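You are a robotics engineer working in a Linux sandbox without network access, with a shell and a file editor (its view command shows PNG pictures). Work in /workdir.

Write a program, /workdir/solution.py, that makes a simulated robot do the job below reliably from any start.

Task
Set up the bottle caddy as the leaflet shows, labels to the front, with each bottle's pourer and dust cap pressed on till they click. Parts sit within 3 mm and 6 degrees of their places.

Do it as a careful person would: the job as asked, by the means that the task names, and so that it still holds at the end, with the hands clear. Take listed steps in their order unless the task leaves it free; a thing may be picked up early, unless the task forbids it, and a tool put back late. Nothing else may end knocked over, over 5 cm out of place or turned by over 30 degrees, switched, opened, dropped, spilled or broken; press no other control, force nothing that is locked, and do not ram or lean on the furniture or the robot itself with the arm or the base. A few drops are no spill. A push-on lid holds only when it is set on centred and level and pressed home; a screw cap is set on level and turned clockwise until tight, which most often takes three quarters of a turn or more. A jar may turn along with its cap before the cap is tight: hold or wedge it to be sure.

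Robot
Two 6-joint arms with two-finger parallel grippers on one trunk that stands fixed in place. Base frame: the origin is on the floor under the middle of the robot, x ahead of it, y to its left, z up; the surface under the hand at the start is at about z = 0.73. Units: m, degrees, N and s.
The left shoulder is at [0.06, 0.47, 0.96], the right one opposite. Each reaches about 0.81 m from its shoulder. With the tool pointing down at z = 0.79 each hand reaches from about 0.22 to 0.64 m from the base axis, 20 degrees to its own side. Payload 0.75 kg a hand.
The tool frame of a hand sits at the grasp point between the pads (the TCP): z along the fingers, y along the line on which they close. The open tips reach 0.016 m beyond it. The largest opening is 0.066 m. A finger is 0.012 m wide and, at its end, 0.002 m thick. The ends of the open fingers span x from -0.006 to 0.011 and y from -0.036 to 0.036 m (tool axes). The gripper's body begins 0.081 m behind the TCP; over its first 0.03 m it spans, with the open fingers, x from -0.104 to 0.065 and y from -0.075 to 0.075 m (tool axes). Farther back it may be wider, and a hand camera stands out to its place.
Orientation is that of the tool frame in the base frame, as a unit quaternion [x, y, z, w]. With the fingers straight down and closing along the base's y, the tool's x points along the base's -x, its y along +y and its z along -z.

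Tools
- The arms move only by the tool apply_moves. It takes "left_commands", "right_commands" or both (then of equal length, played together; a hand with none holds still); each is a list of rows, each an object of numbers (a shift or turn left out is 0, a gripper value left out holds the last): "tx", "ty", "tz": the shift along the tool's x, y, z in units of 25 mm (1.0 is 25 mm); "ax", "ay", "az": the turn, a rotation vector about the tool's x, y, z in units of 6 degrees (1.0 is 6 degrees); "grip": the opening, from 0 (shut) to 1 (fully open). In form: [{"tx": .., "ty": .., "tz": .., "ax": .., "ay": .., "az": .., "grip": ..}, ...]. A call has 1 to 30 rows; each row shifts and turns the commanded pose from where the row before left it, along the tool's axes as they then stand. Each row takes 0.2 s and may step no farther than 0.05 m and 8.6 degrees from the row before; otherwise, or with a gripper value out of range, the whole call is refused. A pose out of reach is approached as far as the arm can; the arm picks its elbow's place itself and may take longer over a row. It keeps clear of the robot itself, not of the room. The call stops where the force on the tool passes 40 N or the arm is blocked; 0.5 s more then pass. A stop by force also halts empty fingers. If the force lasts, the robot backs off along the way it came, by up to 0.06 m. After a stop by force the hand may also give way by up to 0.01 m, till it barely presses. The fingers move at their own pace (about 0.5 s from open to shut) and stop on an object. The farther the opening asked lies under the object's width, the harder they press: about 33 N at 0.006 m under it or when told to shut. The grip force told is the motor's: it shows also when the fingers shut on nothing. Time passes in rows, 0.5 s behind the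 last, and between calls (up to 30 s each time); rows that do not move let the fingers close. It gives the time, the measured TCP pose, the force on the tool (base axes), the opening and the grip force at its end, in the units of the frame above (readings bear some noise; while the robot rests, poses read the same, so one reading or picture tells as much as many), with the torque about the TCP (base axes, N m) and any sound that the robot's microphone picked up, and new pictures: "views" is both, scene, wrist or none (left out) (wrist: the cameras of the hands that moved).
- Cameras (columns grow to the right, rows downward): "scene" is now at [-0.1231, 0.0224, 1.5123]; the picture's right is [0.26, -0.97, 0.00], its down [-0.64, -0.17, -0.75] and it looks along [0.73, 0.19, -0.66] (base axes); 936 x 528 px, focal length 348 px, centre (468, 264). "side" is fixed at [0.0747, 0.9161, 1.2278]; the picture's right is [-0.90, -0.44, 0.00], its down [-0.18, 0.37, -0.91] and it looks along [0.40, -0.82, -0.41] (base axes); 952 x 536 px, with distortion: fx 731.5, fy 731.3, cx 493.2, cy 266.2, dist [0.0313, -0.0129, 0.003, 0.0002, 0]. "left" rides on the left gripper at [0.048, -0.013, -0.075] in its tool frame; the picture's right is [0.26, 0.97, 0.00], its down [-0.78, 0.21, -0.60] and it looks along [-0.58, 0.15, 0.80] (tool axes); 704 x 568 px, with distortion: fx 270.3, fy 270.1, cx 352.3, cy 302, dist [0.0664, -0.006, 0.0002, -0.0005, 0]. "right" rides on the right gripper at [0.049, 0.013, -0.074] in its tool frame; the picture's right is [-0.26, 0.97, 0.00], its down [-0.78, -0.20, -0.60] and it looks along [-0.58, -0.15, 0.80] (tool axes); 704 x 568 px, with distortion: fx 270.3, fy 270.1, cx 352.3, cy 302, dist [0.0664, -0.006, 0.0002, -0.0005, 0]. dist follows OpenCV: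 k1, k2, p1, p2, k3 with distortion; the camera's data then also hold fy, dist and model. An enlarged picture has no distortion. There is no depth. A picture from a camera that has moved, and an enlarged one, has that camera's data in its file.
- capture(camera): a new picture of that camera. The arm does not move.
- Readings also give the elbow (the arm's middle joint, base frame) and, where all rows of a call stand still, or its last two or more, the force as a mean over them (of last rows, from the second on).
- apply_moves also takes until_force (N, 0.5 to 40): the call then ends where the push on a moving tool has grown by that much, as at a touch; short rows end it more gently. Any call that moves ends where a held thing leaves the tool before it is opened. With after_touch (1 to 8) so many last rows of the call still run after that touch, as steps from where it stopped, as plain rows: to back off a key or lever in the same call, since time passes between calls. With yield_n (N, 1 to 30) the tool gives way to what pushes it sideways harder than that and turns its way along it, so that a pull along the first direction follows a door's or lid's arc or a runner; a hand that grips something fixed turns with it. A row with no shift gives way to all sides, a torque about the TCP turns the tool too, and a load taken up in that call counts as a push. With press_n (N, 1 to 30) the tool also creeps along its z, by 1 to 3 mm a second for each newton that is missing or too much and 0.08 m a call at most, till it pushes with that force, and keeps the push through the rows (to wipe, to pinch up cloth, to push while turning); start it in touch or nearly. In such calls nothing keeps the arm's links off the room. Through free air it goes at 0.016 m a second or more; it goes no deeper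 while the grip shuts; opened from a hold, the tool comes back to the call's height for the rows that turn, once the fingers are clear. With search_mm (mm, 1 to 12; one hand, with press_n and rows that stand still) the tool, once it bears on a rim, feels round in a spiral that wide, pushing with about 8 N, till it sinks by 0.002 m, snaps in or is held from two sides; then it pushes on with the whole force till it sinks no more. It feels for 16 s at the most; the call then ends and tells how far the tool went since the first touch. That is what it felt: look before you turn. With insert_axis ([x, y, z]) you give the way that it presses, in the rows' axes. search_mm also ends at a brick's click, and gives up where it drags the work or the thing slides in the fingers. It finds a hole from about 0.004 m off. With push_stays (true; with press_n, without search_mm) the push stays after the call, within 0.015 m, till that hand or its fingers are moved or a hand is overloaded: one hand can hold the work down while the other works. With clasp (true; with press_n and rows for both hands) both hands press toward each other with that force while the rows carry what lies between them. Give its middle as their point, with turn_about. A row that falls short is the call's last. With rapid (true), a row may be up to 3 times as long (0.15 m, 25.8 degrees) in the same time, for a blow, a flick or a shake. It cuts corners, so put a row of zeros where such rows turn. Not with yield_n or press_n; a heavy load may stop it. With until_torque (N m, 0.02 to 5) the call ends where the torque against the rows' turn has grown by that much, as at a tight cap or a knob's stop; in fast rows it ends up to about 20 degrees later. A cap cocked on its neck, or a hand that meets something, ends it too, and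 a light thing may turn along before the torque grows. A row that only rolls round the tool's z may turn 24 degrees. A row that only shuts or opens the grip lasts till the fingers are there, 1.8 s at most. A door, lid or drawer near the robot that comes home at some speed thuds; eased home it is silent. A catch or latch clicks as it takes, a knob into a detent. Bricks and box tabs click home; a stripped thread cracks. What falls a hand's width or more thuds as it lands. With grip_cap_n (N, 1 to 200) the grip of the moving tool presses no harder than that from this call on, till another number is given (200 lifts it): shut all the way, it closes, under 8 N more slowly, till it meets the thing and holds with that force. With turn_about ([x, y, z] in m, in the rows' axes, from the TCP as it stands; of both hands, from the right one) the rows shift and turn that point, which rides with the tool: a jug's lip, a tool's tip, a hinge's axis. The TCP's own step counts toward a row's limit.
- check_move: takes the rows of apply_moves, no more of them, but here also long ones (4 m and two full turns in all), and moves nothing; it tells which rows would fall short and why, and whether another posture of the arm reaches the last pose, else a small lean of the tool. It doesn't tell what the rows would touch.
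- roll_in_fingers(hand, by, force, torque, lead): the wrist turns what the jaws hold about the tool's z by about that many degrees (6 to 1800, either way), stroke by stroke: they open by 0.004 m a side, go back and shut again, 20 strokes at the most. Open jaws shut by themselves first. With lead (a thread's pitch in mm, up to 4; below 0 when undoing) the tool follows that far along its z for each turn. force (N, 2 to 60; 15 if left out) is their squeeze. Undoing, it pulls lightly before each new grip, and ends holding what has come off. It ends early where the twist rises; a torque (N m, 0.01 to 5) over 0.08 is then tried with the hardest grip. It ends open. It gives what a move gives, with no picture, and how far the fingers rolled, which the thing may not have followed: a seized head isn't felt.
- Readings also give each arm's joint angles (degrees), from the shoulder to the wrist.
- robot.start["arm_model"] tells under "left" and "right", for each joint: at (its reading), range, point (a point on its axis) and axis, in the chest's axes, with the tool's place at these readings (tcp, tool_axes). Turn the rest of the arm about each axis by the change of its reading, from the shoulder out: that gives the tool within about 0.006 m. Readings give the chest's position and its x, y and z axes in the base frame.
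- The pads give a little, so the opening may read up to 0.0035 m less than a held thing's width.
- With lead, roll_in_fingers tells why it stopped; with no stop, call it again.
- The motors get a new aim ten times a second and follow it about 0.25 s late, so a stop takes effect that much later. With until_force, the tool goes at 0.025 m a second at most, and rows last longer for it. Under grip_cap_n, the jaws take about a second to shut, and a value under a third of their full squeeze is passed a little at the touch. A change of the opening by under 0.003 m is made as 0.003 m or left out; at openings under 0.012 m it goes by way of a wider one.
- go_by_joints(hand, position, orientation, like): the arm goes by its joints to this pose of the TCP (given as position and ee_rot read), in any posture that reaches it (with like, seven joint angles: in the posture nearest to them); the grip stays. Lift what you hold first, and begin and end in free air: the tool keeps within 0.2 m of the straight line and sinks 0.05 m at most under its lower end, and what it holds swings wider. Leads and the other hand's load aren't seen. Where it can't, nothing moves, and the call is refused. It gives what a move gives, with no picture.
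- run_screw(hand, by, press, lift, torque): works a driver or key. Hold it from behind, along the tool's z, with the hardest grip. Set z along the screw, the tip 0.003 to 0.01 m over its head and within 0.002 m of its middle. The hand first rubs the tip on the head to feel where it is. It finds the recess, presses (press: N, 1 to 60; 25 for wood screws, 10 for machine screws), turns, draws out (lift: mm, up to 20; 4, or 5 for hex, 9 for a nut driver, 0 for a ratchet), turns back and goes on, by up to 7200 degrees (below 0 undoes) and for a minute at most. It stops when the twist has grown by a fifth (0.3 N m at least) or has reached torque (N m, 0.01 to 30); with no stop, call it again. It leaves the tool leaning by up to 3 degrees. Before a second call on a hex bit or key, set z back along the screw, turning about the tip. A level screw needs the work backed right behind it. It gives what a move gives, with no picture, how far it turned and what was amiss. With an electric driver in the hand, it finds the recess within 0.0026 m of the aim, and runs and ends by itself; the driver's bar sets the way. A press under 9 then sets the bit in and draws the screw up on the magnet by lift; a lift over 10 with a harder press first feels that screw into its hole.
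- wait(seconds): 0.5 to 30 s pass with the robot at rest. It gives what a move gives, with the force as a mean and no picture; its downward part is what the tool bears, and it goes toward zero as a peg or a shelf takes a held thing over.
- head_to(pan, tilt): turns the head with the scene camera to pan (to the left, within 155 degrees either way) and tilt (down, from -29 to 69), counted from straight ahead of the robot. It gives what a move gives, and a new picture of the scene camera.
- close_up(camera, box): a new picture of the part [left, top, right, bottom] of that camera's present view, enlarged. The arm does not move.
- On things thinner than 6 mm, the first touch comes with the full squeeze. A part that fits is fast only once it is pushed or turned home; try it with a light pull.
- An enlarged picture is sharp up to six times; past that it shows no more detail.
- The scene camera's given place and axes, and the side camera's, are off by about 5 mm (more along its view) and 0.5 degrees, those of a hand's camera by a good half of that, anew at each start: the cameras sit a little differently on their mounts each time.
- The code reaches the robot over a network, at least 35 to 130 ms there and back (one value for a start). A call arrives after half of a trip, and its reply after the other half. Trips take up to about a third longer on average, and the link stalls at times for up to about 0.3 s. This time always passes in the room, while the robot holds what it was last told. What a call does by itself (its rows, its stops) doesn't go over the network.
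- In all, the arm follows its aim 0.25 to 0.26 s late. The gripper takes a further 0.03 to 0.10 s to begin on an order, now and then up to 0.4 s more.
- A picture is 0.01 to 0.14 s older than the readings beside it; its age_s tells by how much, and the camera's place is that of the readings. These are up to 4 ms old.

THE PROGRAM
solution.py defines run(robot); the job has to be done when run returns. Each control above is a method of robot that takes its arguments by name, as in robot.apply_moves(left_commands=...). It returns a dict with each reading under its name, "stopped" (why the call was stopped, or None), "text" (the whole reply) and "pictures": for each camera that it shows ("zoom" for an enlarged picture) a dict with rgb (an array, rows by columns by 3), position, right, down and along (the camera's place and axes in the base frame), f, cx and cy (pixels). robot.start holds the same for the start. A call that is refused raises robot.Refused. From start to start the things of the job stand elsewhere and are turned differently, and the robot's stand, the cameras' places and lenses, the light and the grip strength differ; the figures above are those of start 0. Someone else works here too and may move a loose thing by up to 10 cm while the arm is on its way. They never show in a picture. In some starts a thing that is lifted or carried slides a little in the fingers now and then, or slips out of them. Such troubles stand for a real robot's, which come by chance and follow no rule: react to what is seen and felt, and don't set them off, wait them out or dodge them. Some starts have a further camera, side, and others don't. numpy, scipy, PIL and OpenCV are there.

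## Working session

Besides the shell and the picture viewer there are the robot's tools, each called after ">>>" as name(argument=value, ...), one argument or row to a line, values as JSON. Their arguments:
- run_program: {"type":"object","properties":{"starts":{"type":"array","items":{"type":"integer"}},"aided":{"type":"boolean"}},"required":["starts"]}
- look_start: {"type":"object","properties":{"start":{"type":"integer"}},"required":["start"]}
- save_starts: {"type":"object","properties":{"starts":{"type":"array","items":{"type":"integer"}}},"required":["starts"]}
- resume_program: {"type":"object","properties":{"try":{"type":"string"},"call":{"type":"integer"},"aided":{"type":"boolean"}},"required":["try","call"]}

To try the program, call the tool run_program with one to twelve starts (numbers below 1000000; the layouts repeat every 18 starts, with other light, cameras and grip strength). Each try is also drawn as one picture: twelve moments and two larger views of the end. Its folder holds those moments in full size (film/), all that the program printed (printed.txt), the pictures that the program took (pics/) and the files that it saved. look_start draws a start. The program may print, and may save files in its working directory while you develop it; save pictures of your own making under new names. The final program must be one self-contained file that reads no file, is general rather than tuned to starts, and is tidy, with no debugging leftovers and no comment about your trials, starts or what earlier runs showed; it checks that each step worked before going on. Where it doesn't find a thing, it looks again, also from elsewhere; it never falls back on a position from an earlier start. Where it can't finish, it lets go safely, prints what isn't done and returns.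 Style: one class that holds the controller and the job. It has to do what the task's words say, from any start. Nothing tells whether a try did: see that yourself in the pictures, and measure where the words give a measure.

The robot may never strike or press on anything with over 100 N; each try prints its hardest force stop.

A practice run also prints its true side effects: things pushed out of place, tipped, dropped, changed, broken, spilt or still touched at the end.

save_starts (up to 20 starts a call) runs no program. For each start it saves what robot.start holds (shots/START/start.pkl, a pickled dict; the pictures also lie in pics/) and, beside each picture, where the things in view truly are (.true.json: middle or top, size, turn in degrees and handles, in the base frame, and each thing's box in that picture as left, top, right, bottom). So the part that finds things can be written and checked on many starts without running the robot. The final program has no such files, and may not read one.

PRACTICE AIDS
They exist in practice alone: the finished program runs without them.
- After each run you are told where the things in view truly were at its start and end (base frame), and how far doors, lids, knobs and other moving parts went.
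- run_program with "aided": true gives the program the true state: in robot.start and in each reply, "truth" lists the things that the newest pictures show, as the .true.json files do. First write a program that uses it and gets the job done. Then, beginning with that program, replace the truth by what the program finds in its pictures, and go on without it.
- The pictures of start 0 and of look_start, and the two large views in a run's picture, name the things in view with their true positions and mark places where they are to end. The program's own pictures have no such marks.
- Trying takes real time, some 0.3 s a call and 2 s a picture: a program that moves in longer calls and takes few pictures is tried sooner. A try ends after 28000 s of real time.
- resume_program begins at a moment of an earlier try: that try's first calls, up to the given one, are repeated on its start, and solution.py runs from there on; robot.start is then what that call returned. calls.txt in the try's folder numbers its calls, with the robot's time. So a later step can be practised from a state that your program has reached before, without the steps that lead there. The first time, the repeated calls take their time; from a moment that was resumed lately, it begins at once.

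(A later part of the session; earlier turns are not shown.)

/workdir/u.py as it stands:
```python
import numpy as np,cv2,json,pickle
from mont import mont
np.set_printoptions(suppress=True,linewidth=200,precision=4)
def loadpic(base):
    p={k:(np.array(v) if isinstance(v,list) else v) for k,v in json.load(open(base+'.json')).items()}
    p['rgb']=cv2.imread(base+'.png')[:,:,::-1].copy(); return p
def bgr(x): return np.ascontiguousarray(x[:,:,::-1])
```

```bash
cd /workdir && ls -la . src exp runs && cat build.sh && cat S.py && cat src/a_geometry.py src/b_shapes.py
```

```text
.:
total 112
drwxr-xr-x 10 agent agent  4096 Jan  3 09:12 .
drwxr-xr-x 22 root  root   4096 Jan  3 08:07 ..
-rw-r--r--  1 agent agent  2298 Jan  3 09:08 S.py
drwxr-xr-x  2 agent agent  4096 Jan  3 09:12 __pycache__
-rwxr-xr-x  1 agent agent   148 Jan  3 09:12 build.sh
drwxr-xr-x  2 agent agent  4096 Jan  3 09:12 exp
-rw-r--r--  1 agent agent  1027 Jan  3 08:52 lay.py
-rw-r--r--  1 agent agent   626 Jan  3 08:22 mont.py
drwxr-xr-x  2 agent agent  4096 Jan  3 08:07 pics
drwxr-xr-x 28 agent agent  4096 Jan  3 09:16 runs
drwxr-xr-x 28 agent agent  4096 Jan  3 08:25 shots
-rw-r--r--  1 agent agent 44452 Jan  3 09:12 solution.py
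drwxr-xr-x  2 agent agent  4096 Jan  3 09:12 src
drwxr-xr-x  3 agent agent  4096 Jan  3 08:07 start0
-rw-r--r--  1 agent agent   651 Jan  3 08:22 summ.py
-rw-r--r--  1 agent agent   185 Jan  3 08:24 tr.py
-rw-r--r--  1 agent agent   356 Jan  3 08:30 u.py
drwxr-xr-x  2 agent agent  4096 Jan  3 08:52 v

exp:
total 84
drwxr-xr-x  2 agent agent 4096 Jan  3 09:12 .
drwxr-xr-x 10 agent agent 4096 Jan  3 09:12 ..
-rw-r--r--  1 agent agent 1409 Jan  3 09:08 c1.py
-rw-r--r--  1 agent agent  714 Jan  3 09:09 c2.py
-rw-r--r--  1 agent agent 1057 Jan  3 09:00 c3.py
-rw-r--r--  1 agent agent 1850 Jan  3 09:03 c4.py
-rw-r--r--  1 agent agent 2424 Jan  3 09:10 c5.py
-rw-r--r--  1 agent agent 1985 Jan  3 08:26 e1.py
-rw-r--r--  1 agent agent 1820 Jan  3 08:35 e2.py
-rw-r--r--  1 agent agent 1243 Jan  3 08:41 e3.py
-rw-r--r--  1 agent agent 2796 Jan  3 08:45 e4.py
-rw-r--r--  1 agent agent 1263 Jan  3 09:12 e5.py
-rw-r--r--  1 agent agent 3428 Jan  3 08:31 fit0.py
-rw-r--r--  1 agent agent 1322 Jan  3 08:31 k1.py
-rw-r--r--  1 agent agent 2723 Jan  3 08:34 k2.py
-rw-r--r--  1 agent agent 1550 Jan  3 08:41 k3.py
-rw-r--r--  1 agent agent 1153 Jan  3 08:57 k4.py
-rw-r--r--  1 agent agent 4227 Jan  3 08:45 lib0.py
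-rw-r--r--  1 agent agent 4249 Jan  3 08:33 sfm.py

runs:
total 112
drwxr-xr-x 28 agent agent 4096 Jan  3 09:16 .
drwxr-xr-x 10 agent agent 4096 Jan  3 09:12 ..
drwxr-xr-x  4 agent agent 4096 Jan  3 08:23 002_start1
drwxr-xr-x  4 agent agent 4096 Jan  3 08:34 004_start23
drwxr-xr-x  4 agent agent 4096 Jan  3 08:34 004_start5
drwxr-xr-x  4 agent agent 4096 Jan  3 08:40 005_start11
drwxr-xr-x  4 agent agent 4096 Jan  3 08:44 006_start11
drwxr-xr-x  4 agent agent 4096 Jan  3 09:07 007_start12
drwxr-xr-x  4 agent agent 4096 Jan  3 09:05 007_start3
drwxr-xr-x  4 agent agent 4096 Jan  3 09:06 007_start8
drwxr-xr-x  4 agent agent 4096 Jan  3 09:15 008_start18
drwxr-xr-x  4 agent agent 4096 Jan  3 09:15 008_start19
drwxr-xr-x  4 agent agent 4096 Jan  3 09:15 008_start20
drwxr-xr-x  4 agent agent 4096 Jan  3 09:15 008_start21
drwxr-xr-x  4 agent agent 4096 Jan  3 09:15 008_start22
drwxr-xr-x  4 agent agent 4096 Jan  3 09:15 008_start24
drwxr-xr-x  4 agent agent 4096 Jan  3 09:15 008_start25
drwxr-xr-x  4 agent agent 4096 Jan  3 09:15 008_start26
drwxr-xr-x  4 agent agent 4096 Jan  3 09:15 008_start41
drwxr-xr-x  4 agent agent 4096 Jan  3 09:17 009_start27
drwxr-xr-x  4 agent agent 4096 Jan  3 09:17 009_start28
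drwxr-xr-x  4 agent agent 4096 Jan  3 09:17 009_start29
drwxr-xr-x  4 agent agent 4096 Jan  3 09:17 009_start30
drwxr-xr-x  4 agent agent 4096 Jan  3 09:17 009_start31
drwxr-xr-x  4 agent agent 4096 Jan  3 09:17 009_start32
drwxr-xr-x  4 agent agent 4096 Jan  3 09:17 009_start33
drwxr-xr-x  4 agent agent 4096 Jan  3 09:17 009_start34
drwxr-xr-x  4 agent agent 4096 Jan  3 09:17 009_start35

src:
total 60
drwxr-xr-x  2 agent agent  4096 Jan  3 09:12 .
drwxr-xr-x 10 agent agent  4096 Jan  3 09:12 ..
-rw-r--r--  1 agent agent  2577 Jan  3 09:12 a_geometry.py
-rw-r--r--  1 agent agent 11294 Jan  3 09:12 b_shapes.py
-rw-r--r--  1 agent agent  3936 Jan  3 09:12 c_arm.py
-rw-r--r--  1 agent agent  7556 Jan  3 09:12 d_camera.py
-rw-r--r--  1 agent agent  7071 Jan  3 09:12 e_fit.py
-rw-r--r--  1 agent agent  4396 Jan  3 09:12 g_plan.py
-rw-r--r--  1 agent agent  6359 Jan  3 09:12 h_job1.py
#!/bin/bash
# usage: build.sh [extra files]  -> solution.py
cat src/*.py "$@" > solution.py; python3 -m py_compile solution.py && wc -l solution.py
import glob
from u import *
for _f in sorted(glob.glob('/workdir/src/*.py')): exec(compile(open(_f).read(),_f,'exec'))
def loadlog(run):
    L=pickle.load(open(run+'/log.pkl','rb'))
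    V=[]
    for e in L:
        if e['pic'] is None: continue
        v=make_view(e['pic'],'scene' if e['tag'].startswith('scene') else e['h'],e['r']); v.tag=e['tag']; v.r=e['r']; V.append(v)
    return V
def showerr(e):
    for h in SIDES: print(' ',h,'z',np.round(e[h][ZEROS]/DEG,2),'shift',np.round(e[h][SHIFT]/MM,1),'mount',np.round(e[h][MOUNT][:3]/MM,1),np.round(e[h][MOUNT][3:]/DEG,2))
    print('  scene',np.round(e['scene'][:3]/MM,1),np.round(e['scene'][3:]/DEG,2))
U6=np.r_[[MM]*3,[DEG]*3]
def calibrated(run):
    V=loadlog(run); e,P=pickle.load(open(run+'/err.pkl','rb'))
    for v in V: v.pose=camera_pose(v,e[v.camera])
    return V,e,P
def rectify(v,pose,o,a,b,ra,rb,s=3,grid=20,lines=True):
    A,B=np.meshgrid(np.arange(ra[0],ra[1],1/s),np.arange(rb[0],rb[1],1/s*np.sign(rb[1]-rb[0])))
    P=carry(pose,(np.array(o)+A[...,None]*np.array(a)+B[...,None]*np.array(b))*MM)
    im=cv2.remap(bgr(v.rgb),project(v,P).astype(np.float32),None,cv2.INTER_CUBIC); im=(255*(im/255)**.65).astype(np.uint8); ov=im.copy()
    for x in range(-400,400,grid):
        X=int((x-ra[0])*s); Y=int((x-rb[0])*s*np.sign(rb[1]-rb[0]))
        cv2.line(ov,(X,0),(X,9999 if lines else 8),(0,255,0)); cv2.line(ov,(0,Y),(9999 if lines else 8,Y),(0,255,0))
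        for i in(im,ov): cv2.putText(i,str(x),(X+1,12),0,.35,(255,255,0)); cv2.putText(i,str(x),(1,Y-1),0,.35,(255,255,0))
    return cv2.addWeighted(im,.7,ov,.3,0)
import tr
def tpose(t):
    return frame([*t['centre'][:2],t['foot_top_z'][0]],about(EZ,t['yaw']*DEG))
def draw(v,shape,pose,screens=(),im=None,col=(0,255,0)):
    im=bgr(v.rgb) if im is None else im
    for p in outline(v,shape,pose,screens).pixels: cv2.circle(im,(int(p[0]*16),int(p[1]*16)),9,col,-1,cv2.LINE_AA,4)
    return im
def gauged(s):
    V,e,P=calibrated(f'runs/007_start{s}'); T=tr.truth(s); G=tpose(T['bottle caddy'])@inverse(pickle.load(open(f'runs/007_start{s}/caddy.pkl','rb')))
    for v in V: v.pose=G@v.pose
    return V,T,carry(G,P)
def sideview(v,p,r,z,s,grid,lines=True):
    d=unit((v.pose[:3,3]-p)*[1,1,0]); return rectify(v,frame(p),[0,0,0],np.cross(EZ,d),EZ,(-r,r),z,s,grid,lines)
"""Set up the bottle caddy: bottles, pourers, dust caps and measures, in the leaflet's order."""
import itertools
from types import SimpleNamespace as Record

import cv2
import numpy as np
from scipy.linalg import block_diag
from scipy.sparse import coo_matrix
from scipy.sparse.csgraph import connected_components
from scipy.spatial import ConvexHull
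from scipy.spatial.transform import Rotation

MM = 0.001
DEG = np.pi / 180
EX, EY, EZ = np.eye(3)


# ---------------------------------------------------------------- poses (4 x 4 matrices)

def unit(v):
    v = np.asarray(v, float)
    return v / np.maximum(np.linalg.norm(v, axis=-1, keepdims=True), 1e-12)


def wrap(angle):
    return (angle + np.pi) % (2 * np.pi) - np.pi


def turn(vector):
    return cv2.Rodrigues(np.asarray(vector, float))[0]


def frame(place=(0, 0, 0), axes=np.eye(3)):
    pose = np.zeros((*np.broadcast_shapes(np.shape(place)[:-1], axes.shape[:-2]), 4, 4))
    pose[..., :3, :3], pose[..., :3, 3], pose[..., 3, 3] = axes, place, 1
    return pose


def inverse(pose):
    return frame(-pose[:3, :3].T @ pose[:3, 3], pose[:3, :3].T)


def carry(pose, points):
    points = np.asarray(points)
    return points @ np.swapaxes(pose[..., :3, :3], -1, -2) + (pose[..., None, :3, 3] if points.ndim > 1 else pose[..., :3, 3])


def nudged(pose, step):
    """The pose shifted by step[:3] and turned about its own origin by step[3:]."""
    return frame(pose[:3, 3] + step[:3], turn(step[3:]) @ pose[:3, :3])


def difference(pose, origin):
    """The step with which nudged() leads from origin to pose."""
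    spin = Rotation.from_matrix(pose[:3, :3] @ origin[:3, :3].T).as_rotvec()
    return np.r_[pose[:3, 3] - origin[:3, 3], spin]


def shifted(pose, shift):
    return frame(pose[..., :3, 3] + shift, pose[..., :3, :3])


def cross_matrix(v):
    return np.array([[0, -v[2], v[1]], [v[2], 0, -v[0]], [-v[1], v[0], 0]])


def about(axis, angle):
    cross, angle = cross_matrix(axis), np.asarray(angle)[..., None, None]
    return np.eye(3) + np.sin(angle) * cross + (1 - np.cos(angle)) * (cross @ cross)


def lever(arm):
    """Turns a small motion about one point into the same motion about that point plus arm."""
    matrix = np.eye(6)
    matrix[:3, 3:] = -cross_matrix(arm)
    return matrix


def spread(shift_mm, turn_deg, axes=np.eye(3)):
    """Covariance of a pose from its standard deviations along and about the given axes."""
    sigma = np.r_[np.ones(3) * shift_mm * MM, np.ones(3) * turn_deg * DEG]
    both = np.kron(np.eye(2), axes)
    return both @ np.diag(sigma ** 2) @ both.T


# ---------------------------------------------------------------- shapes (given in mm, standing on z = 0, front at -y)
# An edge sample is a row: point, direction, the normals of the two faces that meet there, when it shows,
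# the colour on its inner side, and its weight. A mark is a row: point, colour, and 1 or -1 for has it or hasn't.

ANY, GREEN, RED, YELLOW, WINE, DARK, GREY, WHITE = range(8)
ON_OUTLINE, AS_CREASE, FROM_FRONT = range(3)


def edge_rows(points, along, first, second, shows=AS_CREASE, colour=ANY, weight=1.0):
    count = len(points)
    vectors = [np.broadcast_to(unit(v), (count, 3)) for v in (along, first, second)]
    return np.hstack([np.asarray(points) * MM, *vectors, np.tile([shows, colour, weight], (count, 1))])


def line(start, end, first, second, pitch, **kind):
    start, end = np.array(start, float), np.array(end, float)
    count = max(1, round(np.linalg.norm(end - start) / pitch))
    return edge_rows(start + np.outer((np.arange(count) + 0.5) / count, end - start), end - start, first, second, **kind)


def spokes(count, phase=0.0):
    angle = (np.arange(count) + phase) * 2 * np.pi / count
    return np.c_[np.cos(angle), np.sin(angle), np.zeros(count)]


def circle(centre, radius, first, second, pitch, **kind):
    """A level circle; its faces' normals are given as (outward, upward)."""
    out = spokes(max(12, round(2 * np.pi * radius / pitch)))
    return edge_rows(centre + radius * out, np.cross(EZ, out), *(out * a + EZ * b for a, b in (first, second)), **kind)


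def rectangle(centre, half, first, second, pitch, **kind):
    """A level rectangle; its faces' normals are given as (outward, upward)."""
    rows = []
    for out in spokes(4):
        middle, reach = centre + out * np.r_[half, 0], np.cross(EZ, out) * np.r_[half, 0]
        rows.append(line(middle - reach, middle + reach, *(out * a + EZ * b for a, b in (first, second)), pitch, **kind))
    return np.vstack(rows)


def flank(low, high, pitch, core=(0, 0), **kind):
    """The outline of a cone from low to high, each (radius, z), or of a block's core rounded by that radius."""
    rows = []
    for out, *faces in zip(spokes(32, 0.5), spokes(32), spokes(32, 1)):
        ends = [np.sign(out) * np.r_[core, 0] + radius * out + z * EZ for radius, z in (low, high)]
        normals = [face * (high[1] - low[1]) + EZ * (low[0] - high[0]) for face in faces]
        rows.append(line(*ends, *normals, pitch, shows=ON_OUTLINE, **kind))
    return np.vstack(rows)


def border(corners, pitch, **kind):
    """The border of a flat sheet whose corners run anticlockwise when seen from its front."""
    corners = np.array(corners, float)
    front = np.cross(corners[1] - corners[0], corners[2] - corners[1])
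    return np.vstack([line(start, end, front, np.cross(end - start, front), pitch, shows=FROM_FRONT, **kind)
                      for start, end in zip(corners, np.roll(corners, -1, axis=0))])


def grid(xs, ys, zs):
    return np.array(list(itertools.product(xs, ys, zs)), float)


def rings(*profile, count=12):
    return np.vstack([radius * spokes(count) + z * EZ for radius, z in profile])


def marks(points, colour, sign=1):
    return np.c_[np.asarray(points) * MM, np.tile([colour, sign], (len(points), 1))]


def solid(*points):
    """The convex hull of the points: its corners and its planes (normal, offset; negative inside)."""
    hull = ConvexHull(np.vstack(points) * MM)
    return Record(corners=hull.points[hull.vertices],
                  planes=hull.equations[np.unique(hull.equations.round(5), axis=0, return_index=True)[1]])


def placed(solids, pose):
    return [Record(corners=carry(pose, part.corners), planes=part.planes @ inverse(pose)) for part in solids]


def make_shape(edges, tells, solids, **traits):
    corners = np.vstack([part.corners for part in solids])
    return Record(edges=np.vstack(edges), marks=np.vstack(tells), solids=solids, corners=corners,
                  middle=(corners.min(0) + corners.max(0)) / 2, **traits)


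def grasp(height, reach, width):
    """The pads take a part at this height on its axis, where it is this wide, and the tips reach this far past it."""
    return Record(point=height * MM * EZ, pads=np.array([2, 0, 16 - reach]) * MM, width=width * MM)


SQUARE_POCKETS = {GREEN: (-104, 0, 12), RED: (-34, 0, 12), YELLOW: (36, 0, 12)}
ROUND_POCKETS = {"large": ((96, 16, 26), 17.5, 40), "small": ((138, -16, 26), 14.5, 31)}


def caddy_shape():
    edges = [rectangle(36 * EZ, (160, 45), (1, 0), (0, 1), 6), flank((0, 6), (0, 34), 6, core=(160, 45))]
    for x, y, _ in SQUARE_POCKETS.values():
        edges += [rectangle((x, y, 34), (24, 24), (-1, 0), (-1, 1), 6),
                  rectangle((x, y, 36), (26, 26), (0, 1), (-1, 1), 6, shows=ON_OUTLINE)]
    for (x, y, _), radius, _ in ROUND_POCKETS.values():
        edges += [circle((x, y, 34), radius + 0.8, (-1, 0), (-1, 1), 6),
                  circle((x, y, 36), radius + 2.8, (0, 1), (-1, 1), 6, shows=ON_OUTLINE)]
    along = np.linspace(-148, 148, 10)
    tells = [marks(grid(along, (-34, 34), [30]), DARK), marks(grid(along[::2], (-75, 75), [18]), DARK, -1),
             marks(grid((-185, 185), (-30, -15, 0, 15, 30), [18]), DARK, -1)]
    return make_shape(edges, tells, [solid(grid((-160, 160), (-45, 45), (0, 36)))], kind="caddy", turns=1)


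def leaflet_shape():
    lean = about(EX, -30 * DEG).T
    sheet = np.array([(-210, 0, 6), (210, 0, 6), (210, 0, 303), (-210, 0, 303)]) @ lean
    across, up = np.linspace(-195, 195, 8), np.linspace(20, 285, 6)
    tells = [marks(grid(across, [0], up[[0, -1]]) @ lean, WHITE), marks(grid(across[[0, -1]], [0], up) @ lean, WHITE),
             marks(grid(across, [0], (-12, 322)) @ lean, WHITE, -1), marks(grid((-228, 228), [0], up) @ lean, WHITE, -1)]
    return make_shape([border(sheet, 10)], tells, [solid(sheet, grid((-210, 210), (0, 193), [0]))],
                      kind="leaflet", turns=1)


def holder_shape():
    along = np.linspace(-82, 82, 8)
    tells = [marks(grid((-19, 19), along, [24]), WHITE), marks(grid((-36, 36), along[1::2], [24]), WHITE, -1),
             marks(grid((-18, -6, 6, 18), (-102, 102), [24]), WHITE, -1)]
    return make_shape([rectangle(24 * EZ, (25, 90), (1, 0), (0, 1), 4)], tells,
                      [solid(grid((-25, 25), (-90, 90), (0, 24)))], kind="holder", turns=2)


def label_marks(low, high):
    return grid((-12, -8, 8, 12), [-23], np.linspace(low, high, 3)) * MM


def bottle_shape(colour=None):
    """Without a colour: a bottle whose label hasn't been seen."""
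    edges = [flank((5, 14), (5, 82), 4, core=(18, 18), weight=0.7), flank((12, 108), (12, 120), 2.5),
             circle(127 * EZ, 13.4, (1, 0), (1, 1), 1.5, shows=ON_OUTLINE), flank((13.4, 121), (13.4, 127), 1.5),
             circle(128 * EZ, 12.4, (1, 1), (0, 1), 1.5, shows=ON_OUTLINE),
             circle(128 * EZ, 10.2, (0, 1), (-1, 1), 2.5, weight=0.5)]
    if colour:
        for low, high, tint in ((64, 80.5, colour), (37.5, 64, ANY)):
            edges.append(border([(-16, -23, low), (16, -23, low), (16, -23, high), (-16, -23, high)], 4, colour=tint))
    body = np.vstack([grid((-23, 23), (-20, 20), (0, 84)), grid((-20, 20), (-23, 23), (0, 84))])
    tells = [marks(rings((13, 40), (13, 62), count=8), WINE), marks(rings((52, 75), count=8), WINE, -1)]
    return make_shape(edges, tells, [solid(body, rings((13, 105), count=8)), solid(rings((13.4, 100), (13.4, 128)))],
                      kind="bottle", turns=1 if colour else 4, grasp=grasp(122, 12, 26.8), entry=24 * MM)


def pourer_shape(colour):
    collar = dict(shows=ON_OUTLINE, colour=colour)
    edges = [flank((14.5, 19), (14.5, 33.5), 1.5, colour=colour), circle(19 * EZ, 14.5, (1, 0), (0, -1), 1.5, **collar),
             circle(33.5 * EZ, 14.5, (1, 0), (1, 1), 1.5, **collar), circle(36 * EZ, 12, (1, 1), (0, 1), 1.5, **collar),
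             flank((4, 42), (3, 62), 2.5), flank((3, 62), (3, 72), 2.5), circle(72 * EZ, 2.3, (0, 1), (-1, 0), 0.8)]
    tells = [marks(rings((9, 28), count=12), colour), marks(rings((27, 28), count=8), colour, -1)]
    solids = [solid(rings((8, 0), (9, 19))), solid(rings((14.5, 19), (14.5, 33.5), (12, 36))),
              solid(rings((4.5, 36), (3, 72), count=8))]
    return make_shape(edges, tells, solids, kind="pourer", turns=0, grasp=grasp(27, 7, 29), entry=19 * MM)


def cap_shape(colour):
    rim = dict(shows=ON_OUTLINE, colour=colour)
    edges = [flank((7.5, 0), (7.5, 20), 1, colour=colour), flank((7.5, 20), (5.5, 24), 1, colour=colour),
             circle(0 * EZ, 7.5, (1, 0), (0, -1), 1, **rim), circle(20 * EZ, 7.5, (1, 0), (2, 1), 1, **rim),
             circle(24 * EZ, 5.5, (2, 1), (0, 1), 1, **rim)]
    tells = [marks(rings((3, 7), (3, 17), count=6), colour), marks(rings((21, 12), count=12), colour, -1)]
    return make_shape(edges, tells, [solid(rings((7.5, 0), (7.5, 20), (5.5, 24)))],
                      kind="cap", turns=0, grasp=grasp(13, 6, 15), entry=19 * MM)


def measure_shape(radius, height):
    edges = [circle(height * EZ, radius - 0.5, (1, 0), (0, 1), 1.5), flank((radius, 2), (radius, height), 3, weight=0.5)]
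    tells = [marks(rings((radius - 4, height), (5, height), count=8), GREY),
             marks(rings((radius + 6, height), count=12), GREY, -1)]
    return make_shape(edges, tells, [solid(rings((radius, 0), (radius, height)))],
                      kind="measure", turns=0, grasp=grasp(height - 9, 8, 2 * radius), entry=10 * MM)


# The hand in tool axes, as stacks of rectangles (z, x from, x to, y from, y to); a finger's y counts from its pad.
FINGER = [(16, -3, 8, 0, 2), (-20, -18, 15, 0, 21), (-30, -23, 18, 1, 25), (-43, -28, 26, 2, 29), (-75, -23, 21, 2, 29)]
HAND_BODY = [[(-73, -24, 18, -76, 76), (-99, -36, 28, -76, 76)], [(-99, -44, 16, -22, 22), (-135, -44, 20, -22, 22)],
             [(-94, -106, -95, -25, 25), (-116, -116, -44, -25, 25), (-138, -90, -44, -25, 25)]]
HAND_CAMERA = [(-64, 44, 58, -28, 28), (-80, 36, 68, -30, 30), (-93, 16, 62, -26, 26)]


def sections(stack):
    return [grid((x0, x1), (y0, y1), [z]) for z, x0, x1, y0, y1 in stack]


def finger_stack(side, gap):
    return (np.array(FINGER, float) + np.array([0, 0, 0, 1, 1]) * gap / MM / 2) * (1, 1, 1, side, side)


def hand_solids(gap):
    stacks = [finger_stack(-1, gap), finger_stack(1, gap), *HAND_BODY]
    return [solid(*pair) for stack in stacks for pair in itertools.pairwise(sections(stack))]


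def skin(stack, pitch):
    """Points all over the surface of a stack."""
    points = []
    for upper, lower in itertools.pairwise(np.array(stack, float)):
        for z, x0, x1, y0, y1 in np.linspace(upper, lower, 2 + int((upper[0] - lower[0]) / pitch)):
            layer = grid(*(np.linspace(a, b, 2 + int(abs(b - a) / pitch)) for a, b in ((x0, x1), (y0, y1))), [z])
            points.append(layer[np.isin(layer[:, 0], (x0, x1)) | np.isin(layer[:, 1], (y0, y1)) | (z == stack[0][0])])
    return np.unique(np.vstack(points), axis=0) * MM


def hand_balls(gap):
    """Small balls (centre, radius) that cover the hand, with more allowance the farther they are from the tips."""
    points = np.vstack([skin(finger_stack(side, gap), 11) for side in (-1, 1)]
                       + [skin(stack, 22) for stack in (*HAND_BODY, HAND_CAMERA)])
    return np.c_[points, 0.05 * (16 * MM - points[:, 2])]
```

```bash
cd /workdir && cat src/c_arm.py src/d_camera.py src/e_fit.py
```

```text
# ---------------------------------------------------------------- the arms
# The functions here take one set of joint angles (or one pose) or a whole stack of them.

SIDES = {"left": 1, "right": -1}
SHOULDER = {hand: np.array([0.06, 0.47 * side, 0.96]) for hand, side in SIDES.items()}
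UPPER_ARM, FOREARM, WRIST_TO_TCP = 0.305853, 0.3, 0.19974
ELBOW_CRANK = np.arctan2(0.05955, 0.3)
# The ranges that are used: inside the joints' limits, and short of a straight elbow or wrist.
JOINT_LOW = np.array([-110, -60, 24, -150, 18, -166]) * DEG
JOINT_HIGH = np.array([110, 66, 160, 150, 119, 166]) * DEG
STIFFNESS = np.array([43, 265, 227, 78, 37, 10.4])
# How an arm differs from its readings: the joints' zeros, a shift of the tool, the camera's mount.
ZEROS, SHIFT, MOUNT = slice(0, 6), slice(6, 9), slice(9, 15)
ARM_ERROR_SIGMA = np.repeat([1.5 * DEG, 3 * DEG, 8 * MM, 3 * MM, 0.3 * DEG], 3)


def tool_axes(heading, tilt):
    """The fingers point down, leaning by tilt toward the heading."""
    return about(EZ, heading) @ about(EY, np.pi - tilt)


def posture(hand, degrees):
    """Joint angles of either arm from those of the right one."""
    return np.array(degrees) * DEG * np.where([1, 0, 0, 1, 0, 1], -SIDES[hand], 1)


def linkage(hand, q):
    """The tool's pose, a point on each joint's axis, and the axes."""
    q = np.moveaxis(q, -1, 0)
    plane = about(EZ, q[0])
    elbow = SHOULDER[hand] + UPPER_ARM * (plane @ about(EY, q[1] + ELBOW_CRANK))[..., 2]
    forearm = plane @ about(EY, q[1] + q[2]) @ about(EZ, q[3])
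    wrist = elbow + FOREARM * forearm[..., 2]
    axes = forearm @ about(EY, q[4]) @ about(EZ, q[5])
    shoulder = np.broadcast_to(SHOULDER[hand], elbow.shape)
    return (frame(wrist + WRIST_TO_TCP * axes[..., 2], axes),
            np.stack([shoulder, shoulder, elbow, wrist, wrist, wrist], -2),
            np.stack([plane[..., 2], plane[..., 1], plane[..., 1], forearm[..., 2], forearm[..., 1], axes[..., 2]], -2))


def tool_pose(hand, q):
    return linkage(hand, q)[0]


def joints_for(hand, pose):
    """Inverse kinematics, elbow up; toward a pose out of reach the arm is stretched."""
    axes = pose[..., :3, :3]
    x, y, z = np.moveaxis(pose[..., :3, 3] - WRIST_TO_TCP * axes[..., 2] - SHOULDER[hand], -1, 0)
    bend = np.arccos(np.clip((x * x + y * y + z * z - UPPER_ARM ** 2 - FOREARM ** 2) / (2 * UPPER_ARM * FOREARM), -1, 1))
    lean = np.arctan2(np.hypot(x, y), z) - np.arctan2(FOREARM * np.sin(bend), UPPER_ARM + FOREARM * np.cos(bend))
    rest = np.swapaxes(about(EZ, np.arctan2(y, x)) @ about(EY, lean + bend), -1, -2) @ axes
    return np.stack([np.arctan2(y, x), lean - ELBOW_CRANK, bend + ELBOW_CRANK,
                     np.arctan2(rest[..., 1, 2], rest[..., 0, 2]), np.arccos(np.clip(rest[..., 2, 2], -1, 1)),
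                     np.arctan2(rest[..., 2, 1], -rest[..., 2, 0])], -1)


def joint_room(q):
    return np.minimum(q - JOINT_LOW, JOINT_HIGH - q).min(-1)


def weight_torques(hand, q, load, links=1.0):
    """What a load (N) at the TCP and the links' own weight put on each joint."""
    pose, points, axes = linkage(hand, q)
    _, shoulder, elbow, wrist = np.moveaxis(points, -2, 0)[:4]
    weights = [(1, 8 * links, (shoulder + elbow) / 2), (2, 7 * links, (elbow + wrist) / 2),
               (5, 9 * links, wrist + 0.07 * pose[..., :3, 2]), (5, load, pose[..., :3, 3])]
    return sum(weight * ((place[..., None, :] - points) * np.cross(axes, EZ)).sum(-1) * (np.arange(6) <= last)
               for last, weight, place in weights)


def read_pose(reply, hand):
    return frame(reply[f"{hand}_position"], Rotation.from_quat(reply[f"{hand}_ee_rot"]).as_matrix())


def true_joints(hand, reading, error):
    return joints_for(hand, shifted(reading, error[SHIFT])) + error[ZEROS]


def reading_at(hand, q, error):
    """The pose that the robot reads when its joints truly stand at q."""
    return shifted(tool_pose(hand, q - error[ZEROS]), -error[SHIFT])


# ---------------------------------------------------------------- cameras and self-calibration

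SCENE_ERROR_SIGMA = np.repeat([7 * MM, 0.5 * DEG], 3)
UNSTEADY_SIGMA = np.repeat([0.15 * MM, 0.03 * DEG], 3)


def make_view(picture, camera, reply):
    """A picture with its lens and with what is needed to place the camera."""
    axes = Rotation.from_matrix(np.c_[picture["right"], picture["down"], picture["along"]]).as_matrix()
    pose, readings = frame(picture["position"], axes), {hand: read_pose(reply, hand) for hand in SIDES}
    return Record(camera=camera, rgb=np.asarray(picture["rgb"]), white=np.full(3, 170.0), layers={},
                  focal=np.array([picture["f"], picture.get("fy", picture["f"])]),
                  centre=np.array([picture["cx"], picture["cy"]]) - 0.5,
                  dist=np.array(picture.get("dist", np.zeros(5)), float),
                  pose=pose, mount=inverse(readings[camera]) @ pose if camera in SIDES else pose,
                  readings=readings, gaps={hand: reply[f"{hand}_finger_gap"] for hand in SIDES})


def camera_pose(view, error):
    if view.camera in SIDES:
        q = true_joints(view.camera, view.readings[view.camera], error)
        return tool_pose(view.camera, q) @ nudged(view.mount, error[MOUNT])
    return nudged(view.mount, error)


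def project(view, points):
    local = carry(inverse(view.pose), points)
    x, y = np.moveaxis(np.clip(local[..., :2] / np.maximum(local[..., 2:], 1e-4), -2, 2), -1, 0)
    k1, k2, p1, p2, _ = view.dist
    r = x * x + y * y
    gain = 1 + k1 * r + k2 * r * r
    bent = [x * gain + 2 * p1 * x * y + p2 * (r + 2 * x * x), y * gain + p1 * (r + 2 * y * y) + 2 * p2 * x * y]
    return np.stack(bent, -1) * view.focal + view.centre


def local_rays(view, pixels):
    flat = (np.asarray(pixels, float).reshape(-1, 1, 2) - view.centre) / view.focal
    straight = cv2.undistortPointsIter(flat, np.eye(3), view.dist, None, None, (3, 30, 1e-8))[:, 0]
    return unit(np.c_[straight, np.ones(len(straight))])


def rays(view, pixels):
    return local_rays(view, pixels) @ view.pose[:3, :3].T


def features(view):
    sift = cv2.SIFT_create(1500, contrastThreshold=0.02, enable_precise_upscale=True)
    grey = cv2.normalize(cv2.cvtColor(view.rgb, cv2.COLOR_RGB2GRAY), None, 0, 255, cv2.NORM_MINMAX)
    keys, looks = sift.compute(grey, [key for key in sift.detect(grey) if key.size < 12])
    if len(keys) < 8:
        return np.zeros((0, 3)), np.zeros((0, 128))
    return local_rays(view, [key.pt for key in keys]), np.sqrt(looks / looks.sum(1, keepdims=True))


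def sum_by(index, values, count):
    total = np.zeros((count, *values.shape[1:]))
    np.add.at(total, index, values)
    return total


def landmarks(views):
    """Points that several views show, and their sightings: which view, which point, along which ray."""
    local, looks = zip(*map(features, views))
    world = [ray @ view.pose[:3, :3].T for ray, view in zip(local, views)]
    eyes = np.array([view.pose[:3, 3] for view in views])
    first = np.cumsum([0] + [len(ray) for ray in local])
    links = [np.zeros((0, 2), int)]
    for i, j in itertools.combinations([k for k, ray in enumerate(local) if len(ray)], 2):
        unlike = 1 - looks[i] @ looks[j].T
        best, two = unlike.argmin(1), np.partition(unlike, 1, axis=1)
        a = np.flatnonzero((two[:, 0] < 0.4 * two[:, 1]) & (unlike.argmin(0)[best] == np.arange(len(best))))
        skew = (unit(np.cross(eyes[i] - eyes[j], world[i][a])) * world[j][best[a]]).sum(1)
        a = a[abs(skew) < 0.2]
        if len(a) >= 8:
            links.append(np.c_[first[i] + a, first[j] + best[a]])
    links = np.vstack(links)
    count, point = connected_components(coo_matrix((np.ones(len(links)), links.T), (first[-1],) * 2), directed=False)
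    seer, world = np.repeat(np.arange(len(views)), np.diff(first)), np.vstack(world)
    across = np.eye(3) - world[:, :, None] * world[:, None]
    normal = sum_by(point, across, count) + 1e-9 * np.eye(3)
    places = np.linalg.solve(normal, sum_by(point, across @ eyes[seer, :, None], count))[..., 0]
    astray = (unit(places[point] - eyes[seer]) * world).sum(1) < np.cos(0.15)
    sound = (np.bincount(point) >= 3) & (np.bincount(point, astray) == 0) & (np.linalg.eigvalsh(normal)[:, 0] > 0.02)
    keep = sound[point]
    return places[sound], seer[keep], (np.cumsum(sound) - 1)[point[keep]], np.vstack(local)[keep]


def adjust_bundle(views):
    """Finds the errors of arms and cameras with which all views agree on where the landmarks are.

    Returns them, the landmarks, and for each camera the number of views that have a good share in it."""
    places, seer, point, local = landmarks(views)
    sigma = {"left": ARM_ERROR_SIGMA, "right": ARM_ERROR_SIGMA, "scene": SCENE_ERROR_SIGMA}
    sigma.update({k: UNSTEADY_SIGMA * (view.camera in SIDES) for k, view in enumerate(views)})
    ends = np.cumsum([len(s) for s in sigma.values()])
    span = {name: slice(end - len(s), end) for (name, s), end in zip(sigma.items(), ends)}
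    state, size = np.zeros(ends[-1]), 6 * len(views)
    for tolerance in np.r_[np.geomspace(0.1, 0.001, 16), np.full(6, 0.001)]:
        poses, slope = [], np.zeros((len(views), 6, len(state)))
        for k, view in enumerate(views):
            error = state[span[view.camera]] * sigma[view.camera]
            pose = camera_pose(view, error)
            slope[k, :, span[view.camera]] = np.transpose([difference(camera_pose(view, error + step), pose) * 100
                                                           for step in np.diag(sigma[view.camera]) / 100])
            slope[k, :, span[k]] = np.diag(sigma[k])
            poses.append(nudged(pose, state[span[k]] * sigma[k]))
        poses, slope = np.array(poses)[seer], slope.reshape(size, -1)
        way = places[point] - poses[:, :3, 3]
        ray, distance = unit(way), np.linalg.norm(way, axis=1)
        miss = np.einsum("nij,nj->ni", poses[:, :3, :3], local) - ray
        trust = (distance > 0.08) / (1 + (miss ** 2).sum(1) / tolerance ** 2)
        by_point = (np.eye(3) - ray[:, :, None] * ray[:, None]) / distance[:, None, None]
        both = np.concatenate([-by_point, np.cross(np.eye(3), ray[:, None]), by_point], axis=2)
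        weighted = both.transpose(0, 2, 1) * (trust / tolerance ** 2)[:, None, None]
        normal, pull = weighted @ both, (weighted @ miss[..., None])[..., 0]
        loose = np.linalg.inv(sum_by(point, normal[:, 6:, 6:], len(places)) + 10 * np.eye(3))
        tie = np.zeros((len(places), len(views), 3, 6))
        np.add.at(tie, (point, seer), normal[:, 6:, :6])
        tie = tie.transpose(0, 2, 1, 3).reshape(-1, 3, size)
        follow, drift = (loose @ tie).reshape(-1, size), (loose @ sum_by(point, pull[:, 6:, None], len(places))).ravel()
        stiffness = block_diag(*sum_by(seer, normal[:, :6, :6], len(views))) - tie.reshape(-1, size).T @ follow
        force = sum_by(seer, pull[:, :6], len(views)).ravel() - tie.reshape(-1, size).T @ drift
        step = np.linalg.solve(slope.T @ stiffness @ slope + np.eye(len(state)), slope.T @ force - state)
        state += step
        places = places + (drift - follow @ (slope @ step)).reshape(-1, 3)
    agreeing = np.bincount(seer, trust > 0.5, len(views)) >= 20
    cameras = ("left", "right", "scene")
    return ({camera: state[span[camera]] * sigma[camera] for camera in cameras},
            places[np.bincount(point, trust > 0.4, len(places)) >= 3],
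            {camera: sum(good for good, view in zip(agreeing, views) if view.camera == camera) for camera in cameras})


# ---------------------------------------------------------------- fitting shapes to pictures

def ramp(value, low, high):
    return np.clip((value - low) / (high - low), 0, 1)


def layers(view, blur):
    """The picture as brightness and two hues (all logarithmic), and as a likeness to each of the colours."""
    if blur not in view.layers:
        smooth = cv2.GaussianBlur(view.rgb.astype(np.float32), (0, 0), blur) / view.white.astype(np.float32)
        r, g, b = np.moveaxis(np.log(smooth + 0.05), 2, 0)
        light, redder, yellower = (r + g) / 2, r - g, g - b
        likeness = {GREEN: ramp(-redder, 0.05, 0.4) * ramp(yellower, 0.0, 0.2),
                    RED: ramp(redder - 0.7 * np.maximum(yellower, 0), 0.3, 0.7),
                    YELLOW: ramp(yellower - abs(redder), 0.15, 0.55) * ramp(redder, -0.1, 0.05),
                    DARK: ramp(-g, 0.75, 1.05),
                    GREY: ramp(-abs(r - b), -0.38, -0.2) * ramp(light, -1.5, -1.1),
                    WHITE: ramp(-abs(r - b), -0.38, -0.22) * ramp(light, -0.6, -0.3)}
        view.layers[blur] = {ANY: cv2.merge([light, 1.5 * redder, yellower]), **likeness}
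    return view.layers[blur]


def sample(image, pixels):
    return cv2.remap(image, pixels.astype(np.float32), None, cv2.INTER_LINEAR, borderMode=cv2.BORDER_REPLICATE)


def hidden(eye, points, solids, margin, own=False):
    """Which points lie in or behind one of the solids; a thing's own solids hide only what is behind them."""
    result = np.zeros(len(points), bool)
    for planes in (part.planes for part in solids):
        slope = (points - eye) @ planes[:, :3].T + 1e-12
        crossing = (margin - planes[:, :3] @ eye - planes[:, 3]) / slope
        enter, leave = np.where(slope < 0, crossing, 0).max(1), np.where(slope > 0, crossing, 9).min(1)
        result |= (enter < np.minimum(leave, 1)) & (leave < (1 if own else np.inf))
    return result


def in_sight(view, points, screens):
    pixels = project(view, points)
    inside = ((pixels > 3) & (pixels < np.array(view.rgb.shape[1::-1]) - 4)).all(1)
    inside[inside] = ~hidden(view.pose[:3, 3], points[inside], screens, 0.7 * MM)
    return inside


def outline(view, shape, pose, screens):
    """The edge samples that the view shows, with their pixels, outward normals and motion per step of the pose."""
    eye = carry(inverse(pose), view.pose[:3, 3])
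    rows = shape.edges
    first, second = (((eye - rows[:, :3]) * rows[:, k:k + 3]).sum(1) > 0 for k in (6, 9))
    rows = rows[np.choose(rows[:, 12].astype(int), [first ^ second, first | second, first])]
    rows = rows[~hidden(eye, rows[:, :3], shape.solids, 0.3 * MM, own=True)]
    seen = rows[in_sight(view, carry(pose, rows[:, :3]), screens)]
    points = carry(pose, seen[:, :3])
    pixels = project(view, points)
    by_shift = np.stack([(project(view, points + 1e-5 * axis) - pixels) / 1e-5 for axis in np.eye(3)], 2)
    along, out = (np.einsum("nij,nj->ni", by_shift, v @ pose[:3, :3].T)
                  for v in (seen[:, 3:6], seen[:, 6:9] * (seen[:, 12:13] != FROM_FRONT) + seen[:, 9:12]))
    normals = unit(along[:, ::-1] * (1, -1))
    normals *= np.where((normals * out).sum(1, keepdims=True) < 0, -1, 1)
    motion = np.concatenate([by_shift, np.cross((points - pose[:3, 3])[:, None], by_shift)], 2)
    length = np.linalg.norm(along, axis=1) / np.linalg.norm(by_shift, 2, axis=(1, 2))
    return Record(pixels=pixels, normals=normals, motion=motion, colour=seen[:, 13].astype(int),
                  weight=seen[:, 14] * length, share=len(seen) / max(len(rows), 1))


def edge_strength(view, edges, pixels, reach):
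    """How clearly each sample lies on an edge of its kind; pixels holds rows of positions for all samples."""
    images = layers(view, max(reach / 2.5, 0.9))
    strength = np.zeros(pixels.shape[:2], np.float32)
    for colour in np.unique(edges.colour):
        part = edges.colour == colour
        inner, outer = (sample(images[colour], pixels[:, part] + side * reach * edges.normals[part]) for side in (-1, 1))
        strength[:, part] = np.linalg.norm(inner - outer, axis=2) if colour == ANY else np.maximum(inner - outer, 0)
    return strength


def rough_fit(view, shape, pose, doubt, screens):
    """Tries poses at random within the doubt (a covariance), narrowing down on the best."""
    edges = outline(view, shape, pose, screens)
    root = np.linalg.cholesky(doubt + 1e-14 * np.eye(6))
    motion = edges.motion @ root
    stretch = np.einsum("nij,nik->jk", motion, motion) / len(motion)
    coarsest = min(np.sqrt(np.trace(stretch)) / 2, np.ptp(edges.pixels, axis=0).min() / 5)
    chance, best, width = np.random.default_rng(0), np.zeros((1, 6)), np.inf
    for reach in [r for r in (16, 8, 4) if r < coarsest] + [2, 2]:
        scatter = np.linalg.cholesky(np.linalg.inv(np.eye(6) + stretch / width ** 2))
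        tries = np.vstack([best, best[chance.integers(len(best), size=700)] + chance.normal(size=(700, 6)) @ scatter.T])
        strength = edge_strength(view, edges, edges.pixels + np.tensordot(tries, motion, (1, 2)), reach)
        score = np.average(strength / (strength + 0.3), axis=1, weights=edges.weight) - 0.003 * (tries ** 2).sum(1)
        best, width = tries[np.argsort(-score)[:8]], 0.7 * reach
    return nudged(pose, root @ best[0])


def fit(view, shape, expected, doubt, screens):
    """Fits a shape's edges to one view. Gives the pose, what the view tells about it (an information matrix),
    how well the edges match (0 to 1) and the share of them that is in sight; None if too little is."""
    if len(outline(view, shape, expected, screens).pixels) < 15:
        return None
    pose = rough_fit(view, shape, expected, doubt, screens)
    belief = np.linalg.inv(doubt + 1e-14 * np.eye(6))
    for slack in (3, 2, 1.5, 1.2, 1.2):
        edges = outline(view, shape, pose, screens)
        if len(edges.pixels) < 15:
            return None
        offsets = np.arange(-round(3 * slack) - 2, round(3 * slack) + 3.0)[:, None]
        profile = edge_strength(view, edges, edges.pixels + offsets[..., None] * edges.normals, 1)
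        before, peak, after = profile[:-2], profile[1:-1], profile[2:]
        spot = offsets[1:-1] + np.clip((after - before) / np.maximum(4 * peak - 2 * (before + after), 1e-6), -0.5, 0.5)
        clarity = peak ** 2 / (peak ** 2 + 0.1 ** 2) * ((peak >= before) & (peak > after))
        slope, step = np.einsum("ni,nij->nj", edges.normals, edges.motion), np.zeros(6)
        for _ in range(4):
            vote = clarity * np.exp(-0.5 * ((spot - slope @ step) / slack) ** 2)
            target, found = (vote * spot).sum(0) / (vote.sum(0) + 1e-9), vote.sum(0) / (vote.sum(0) + 0.15)
            weighted = slope.T * found * edges.weight / slack ** 2 * min(1, 30 / edges.weight.sum())
            step = np.linalg.solve(weighted @ slope + belief, weighted @ target - belief @ difference(pose, expected))
        pose = nudged(pose, step)
    return Record(pose=pose, information=weighted @ slope, match=np.average(vote.max(0), weights=edges.weight),
                  share=edges.share)
```

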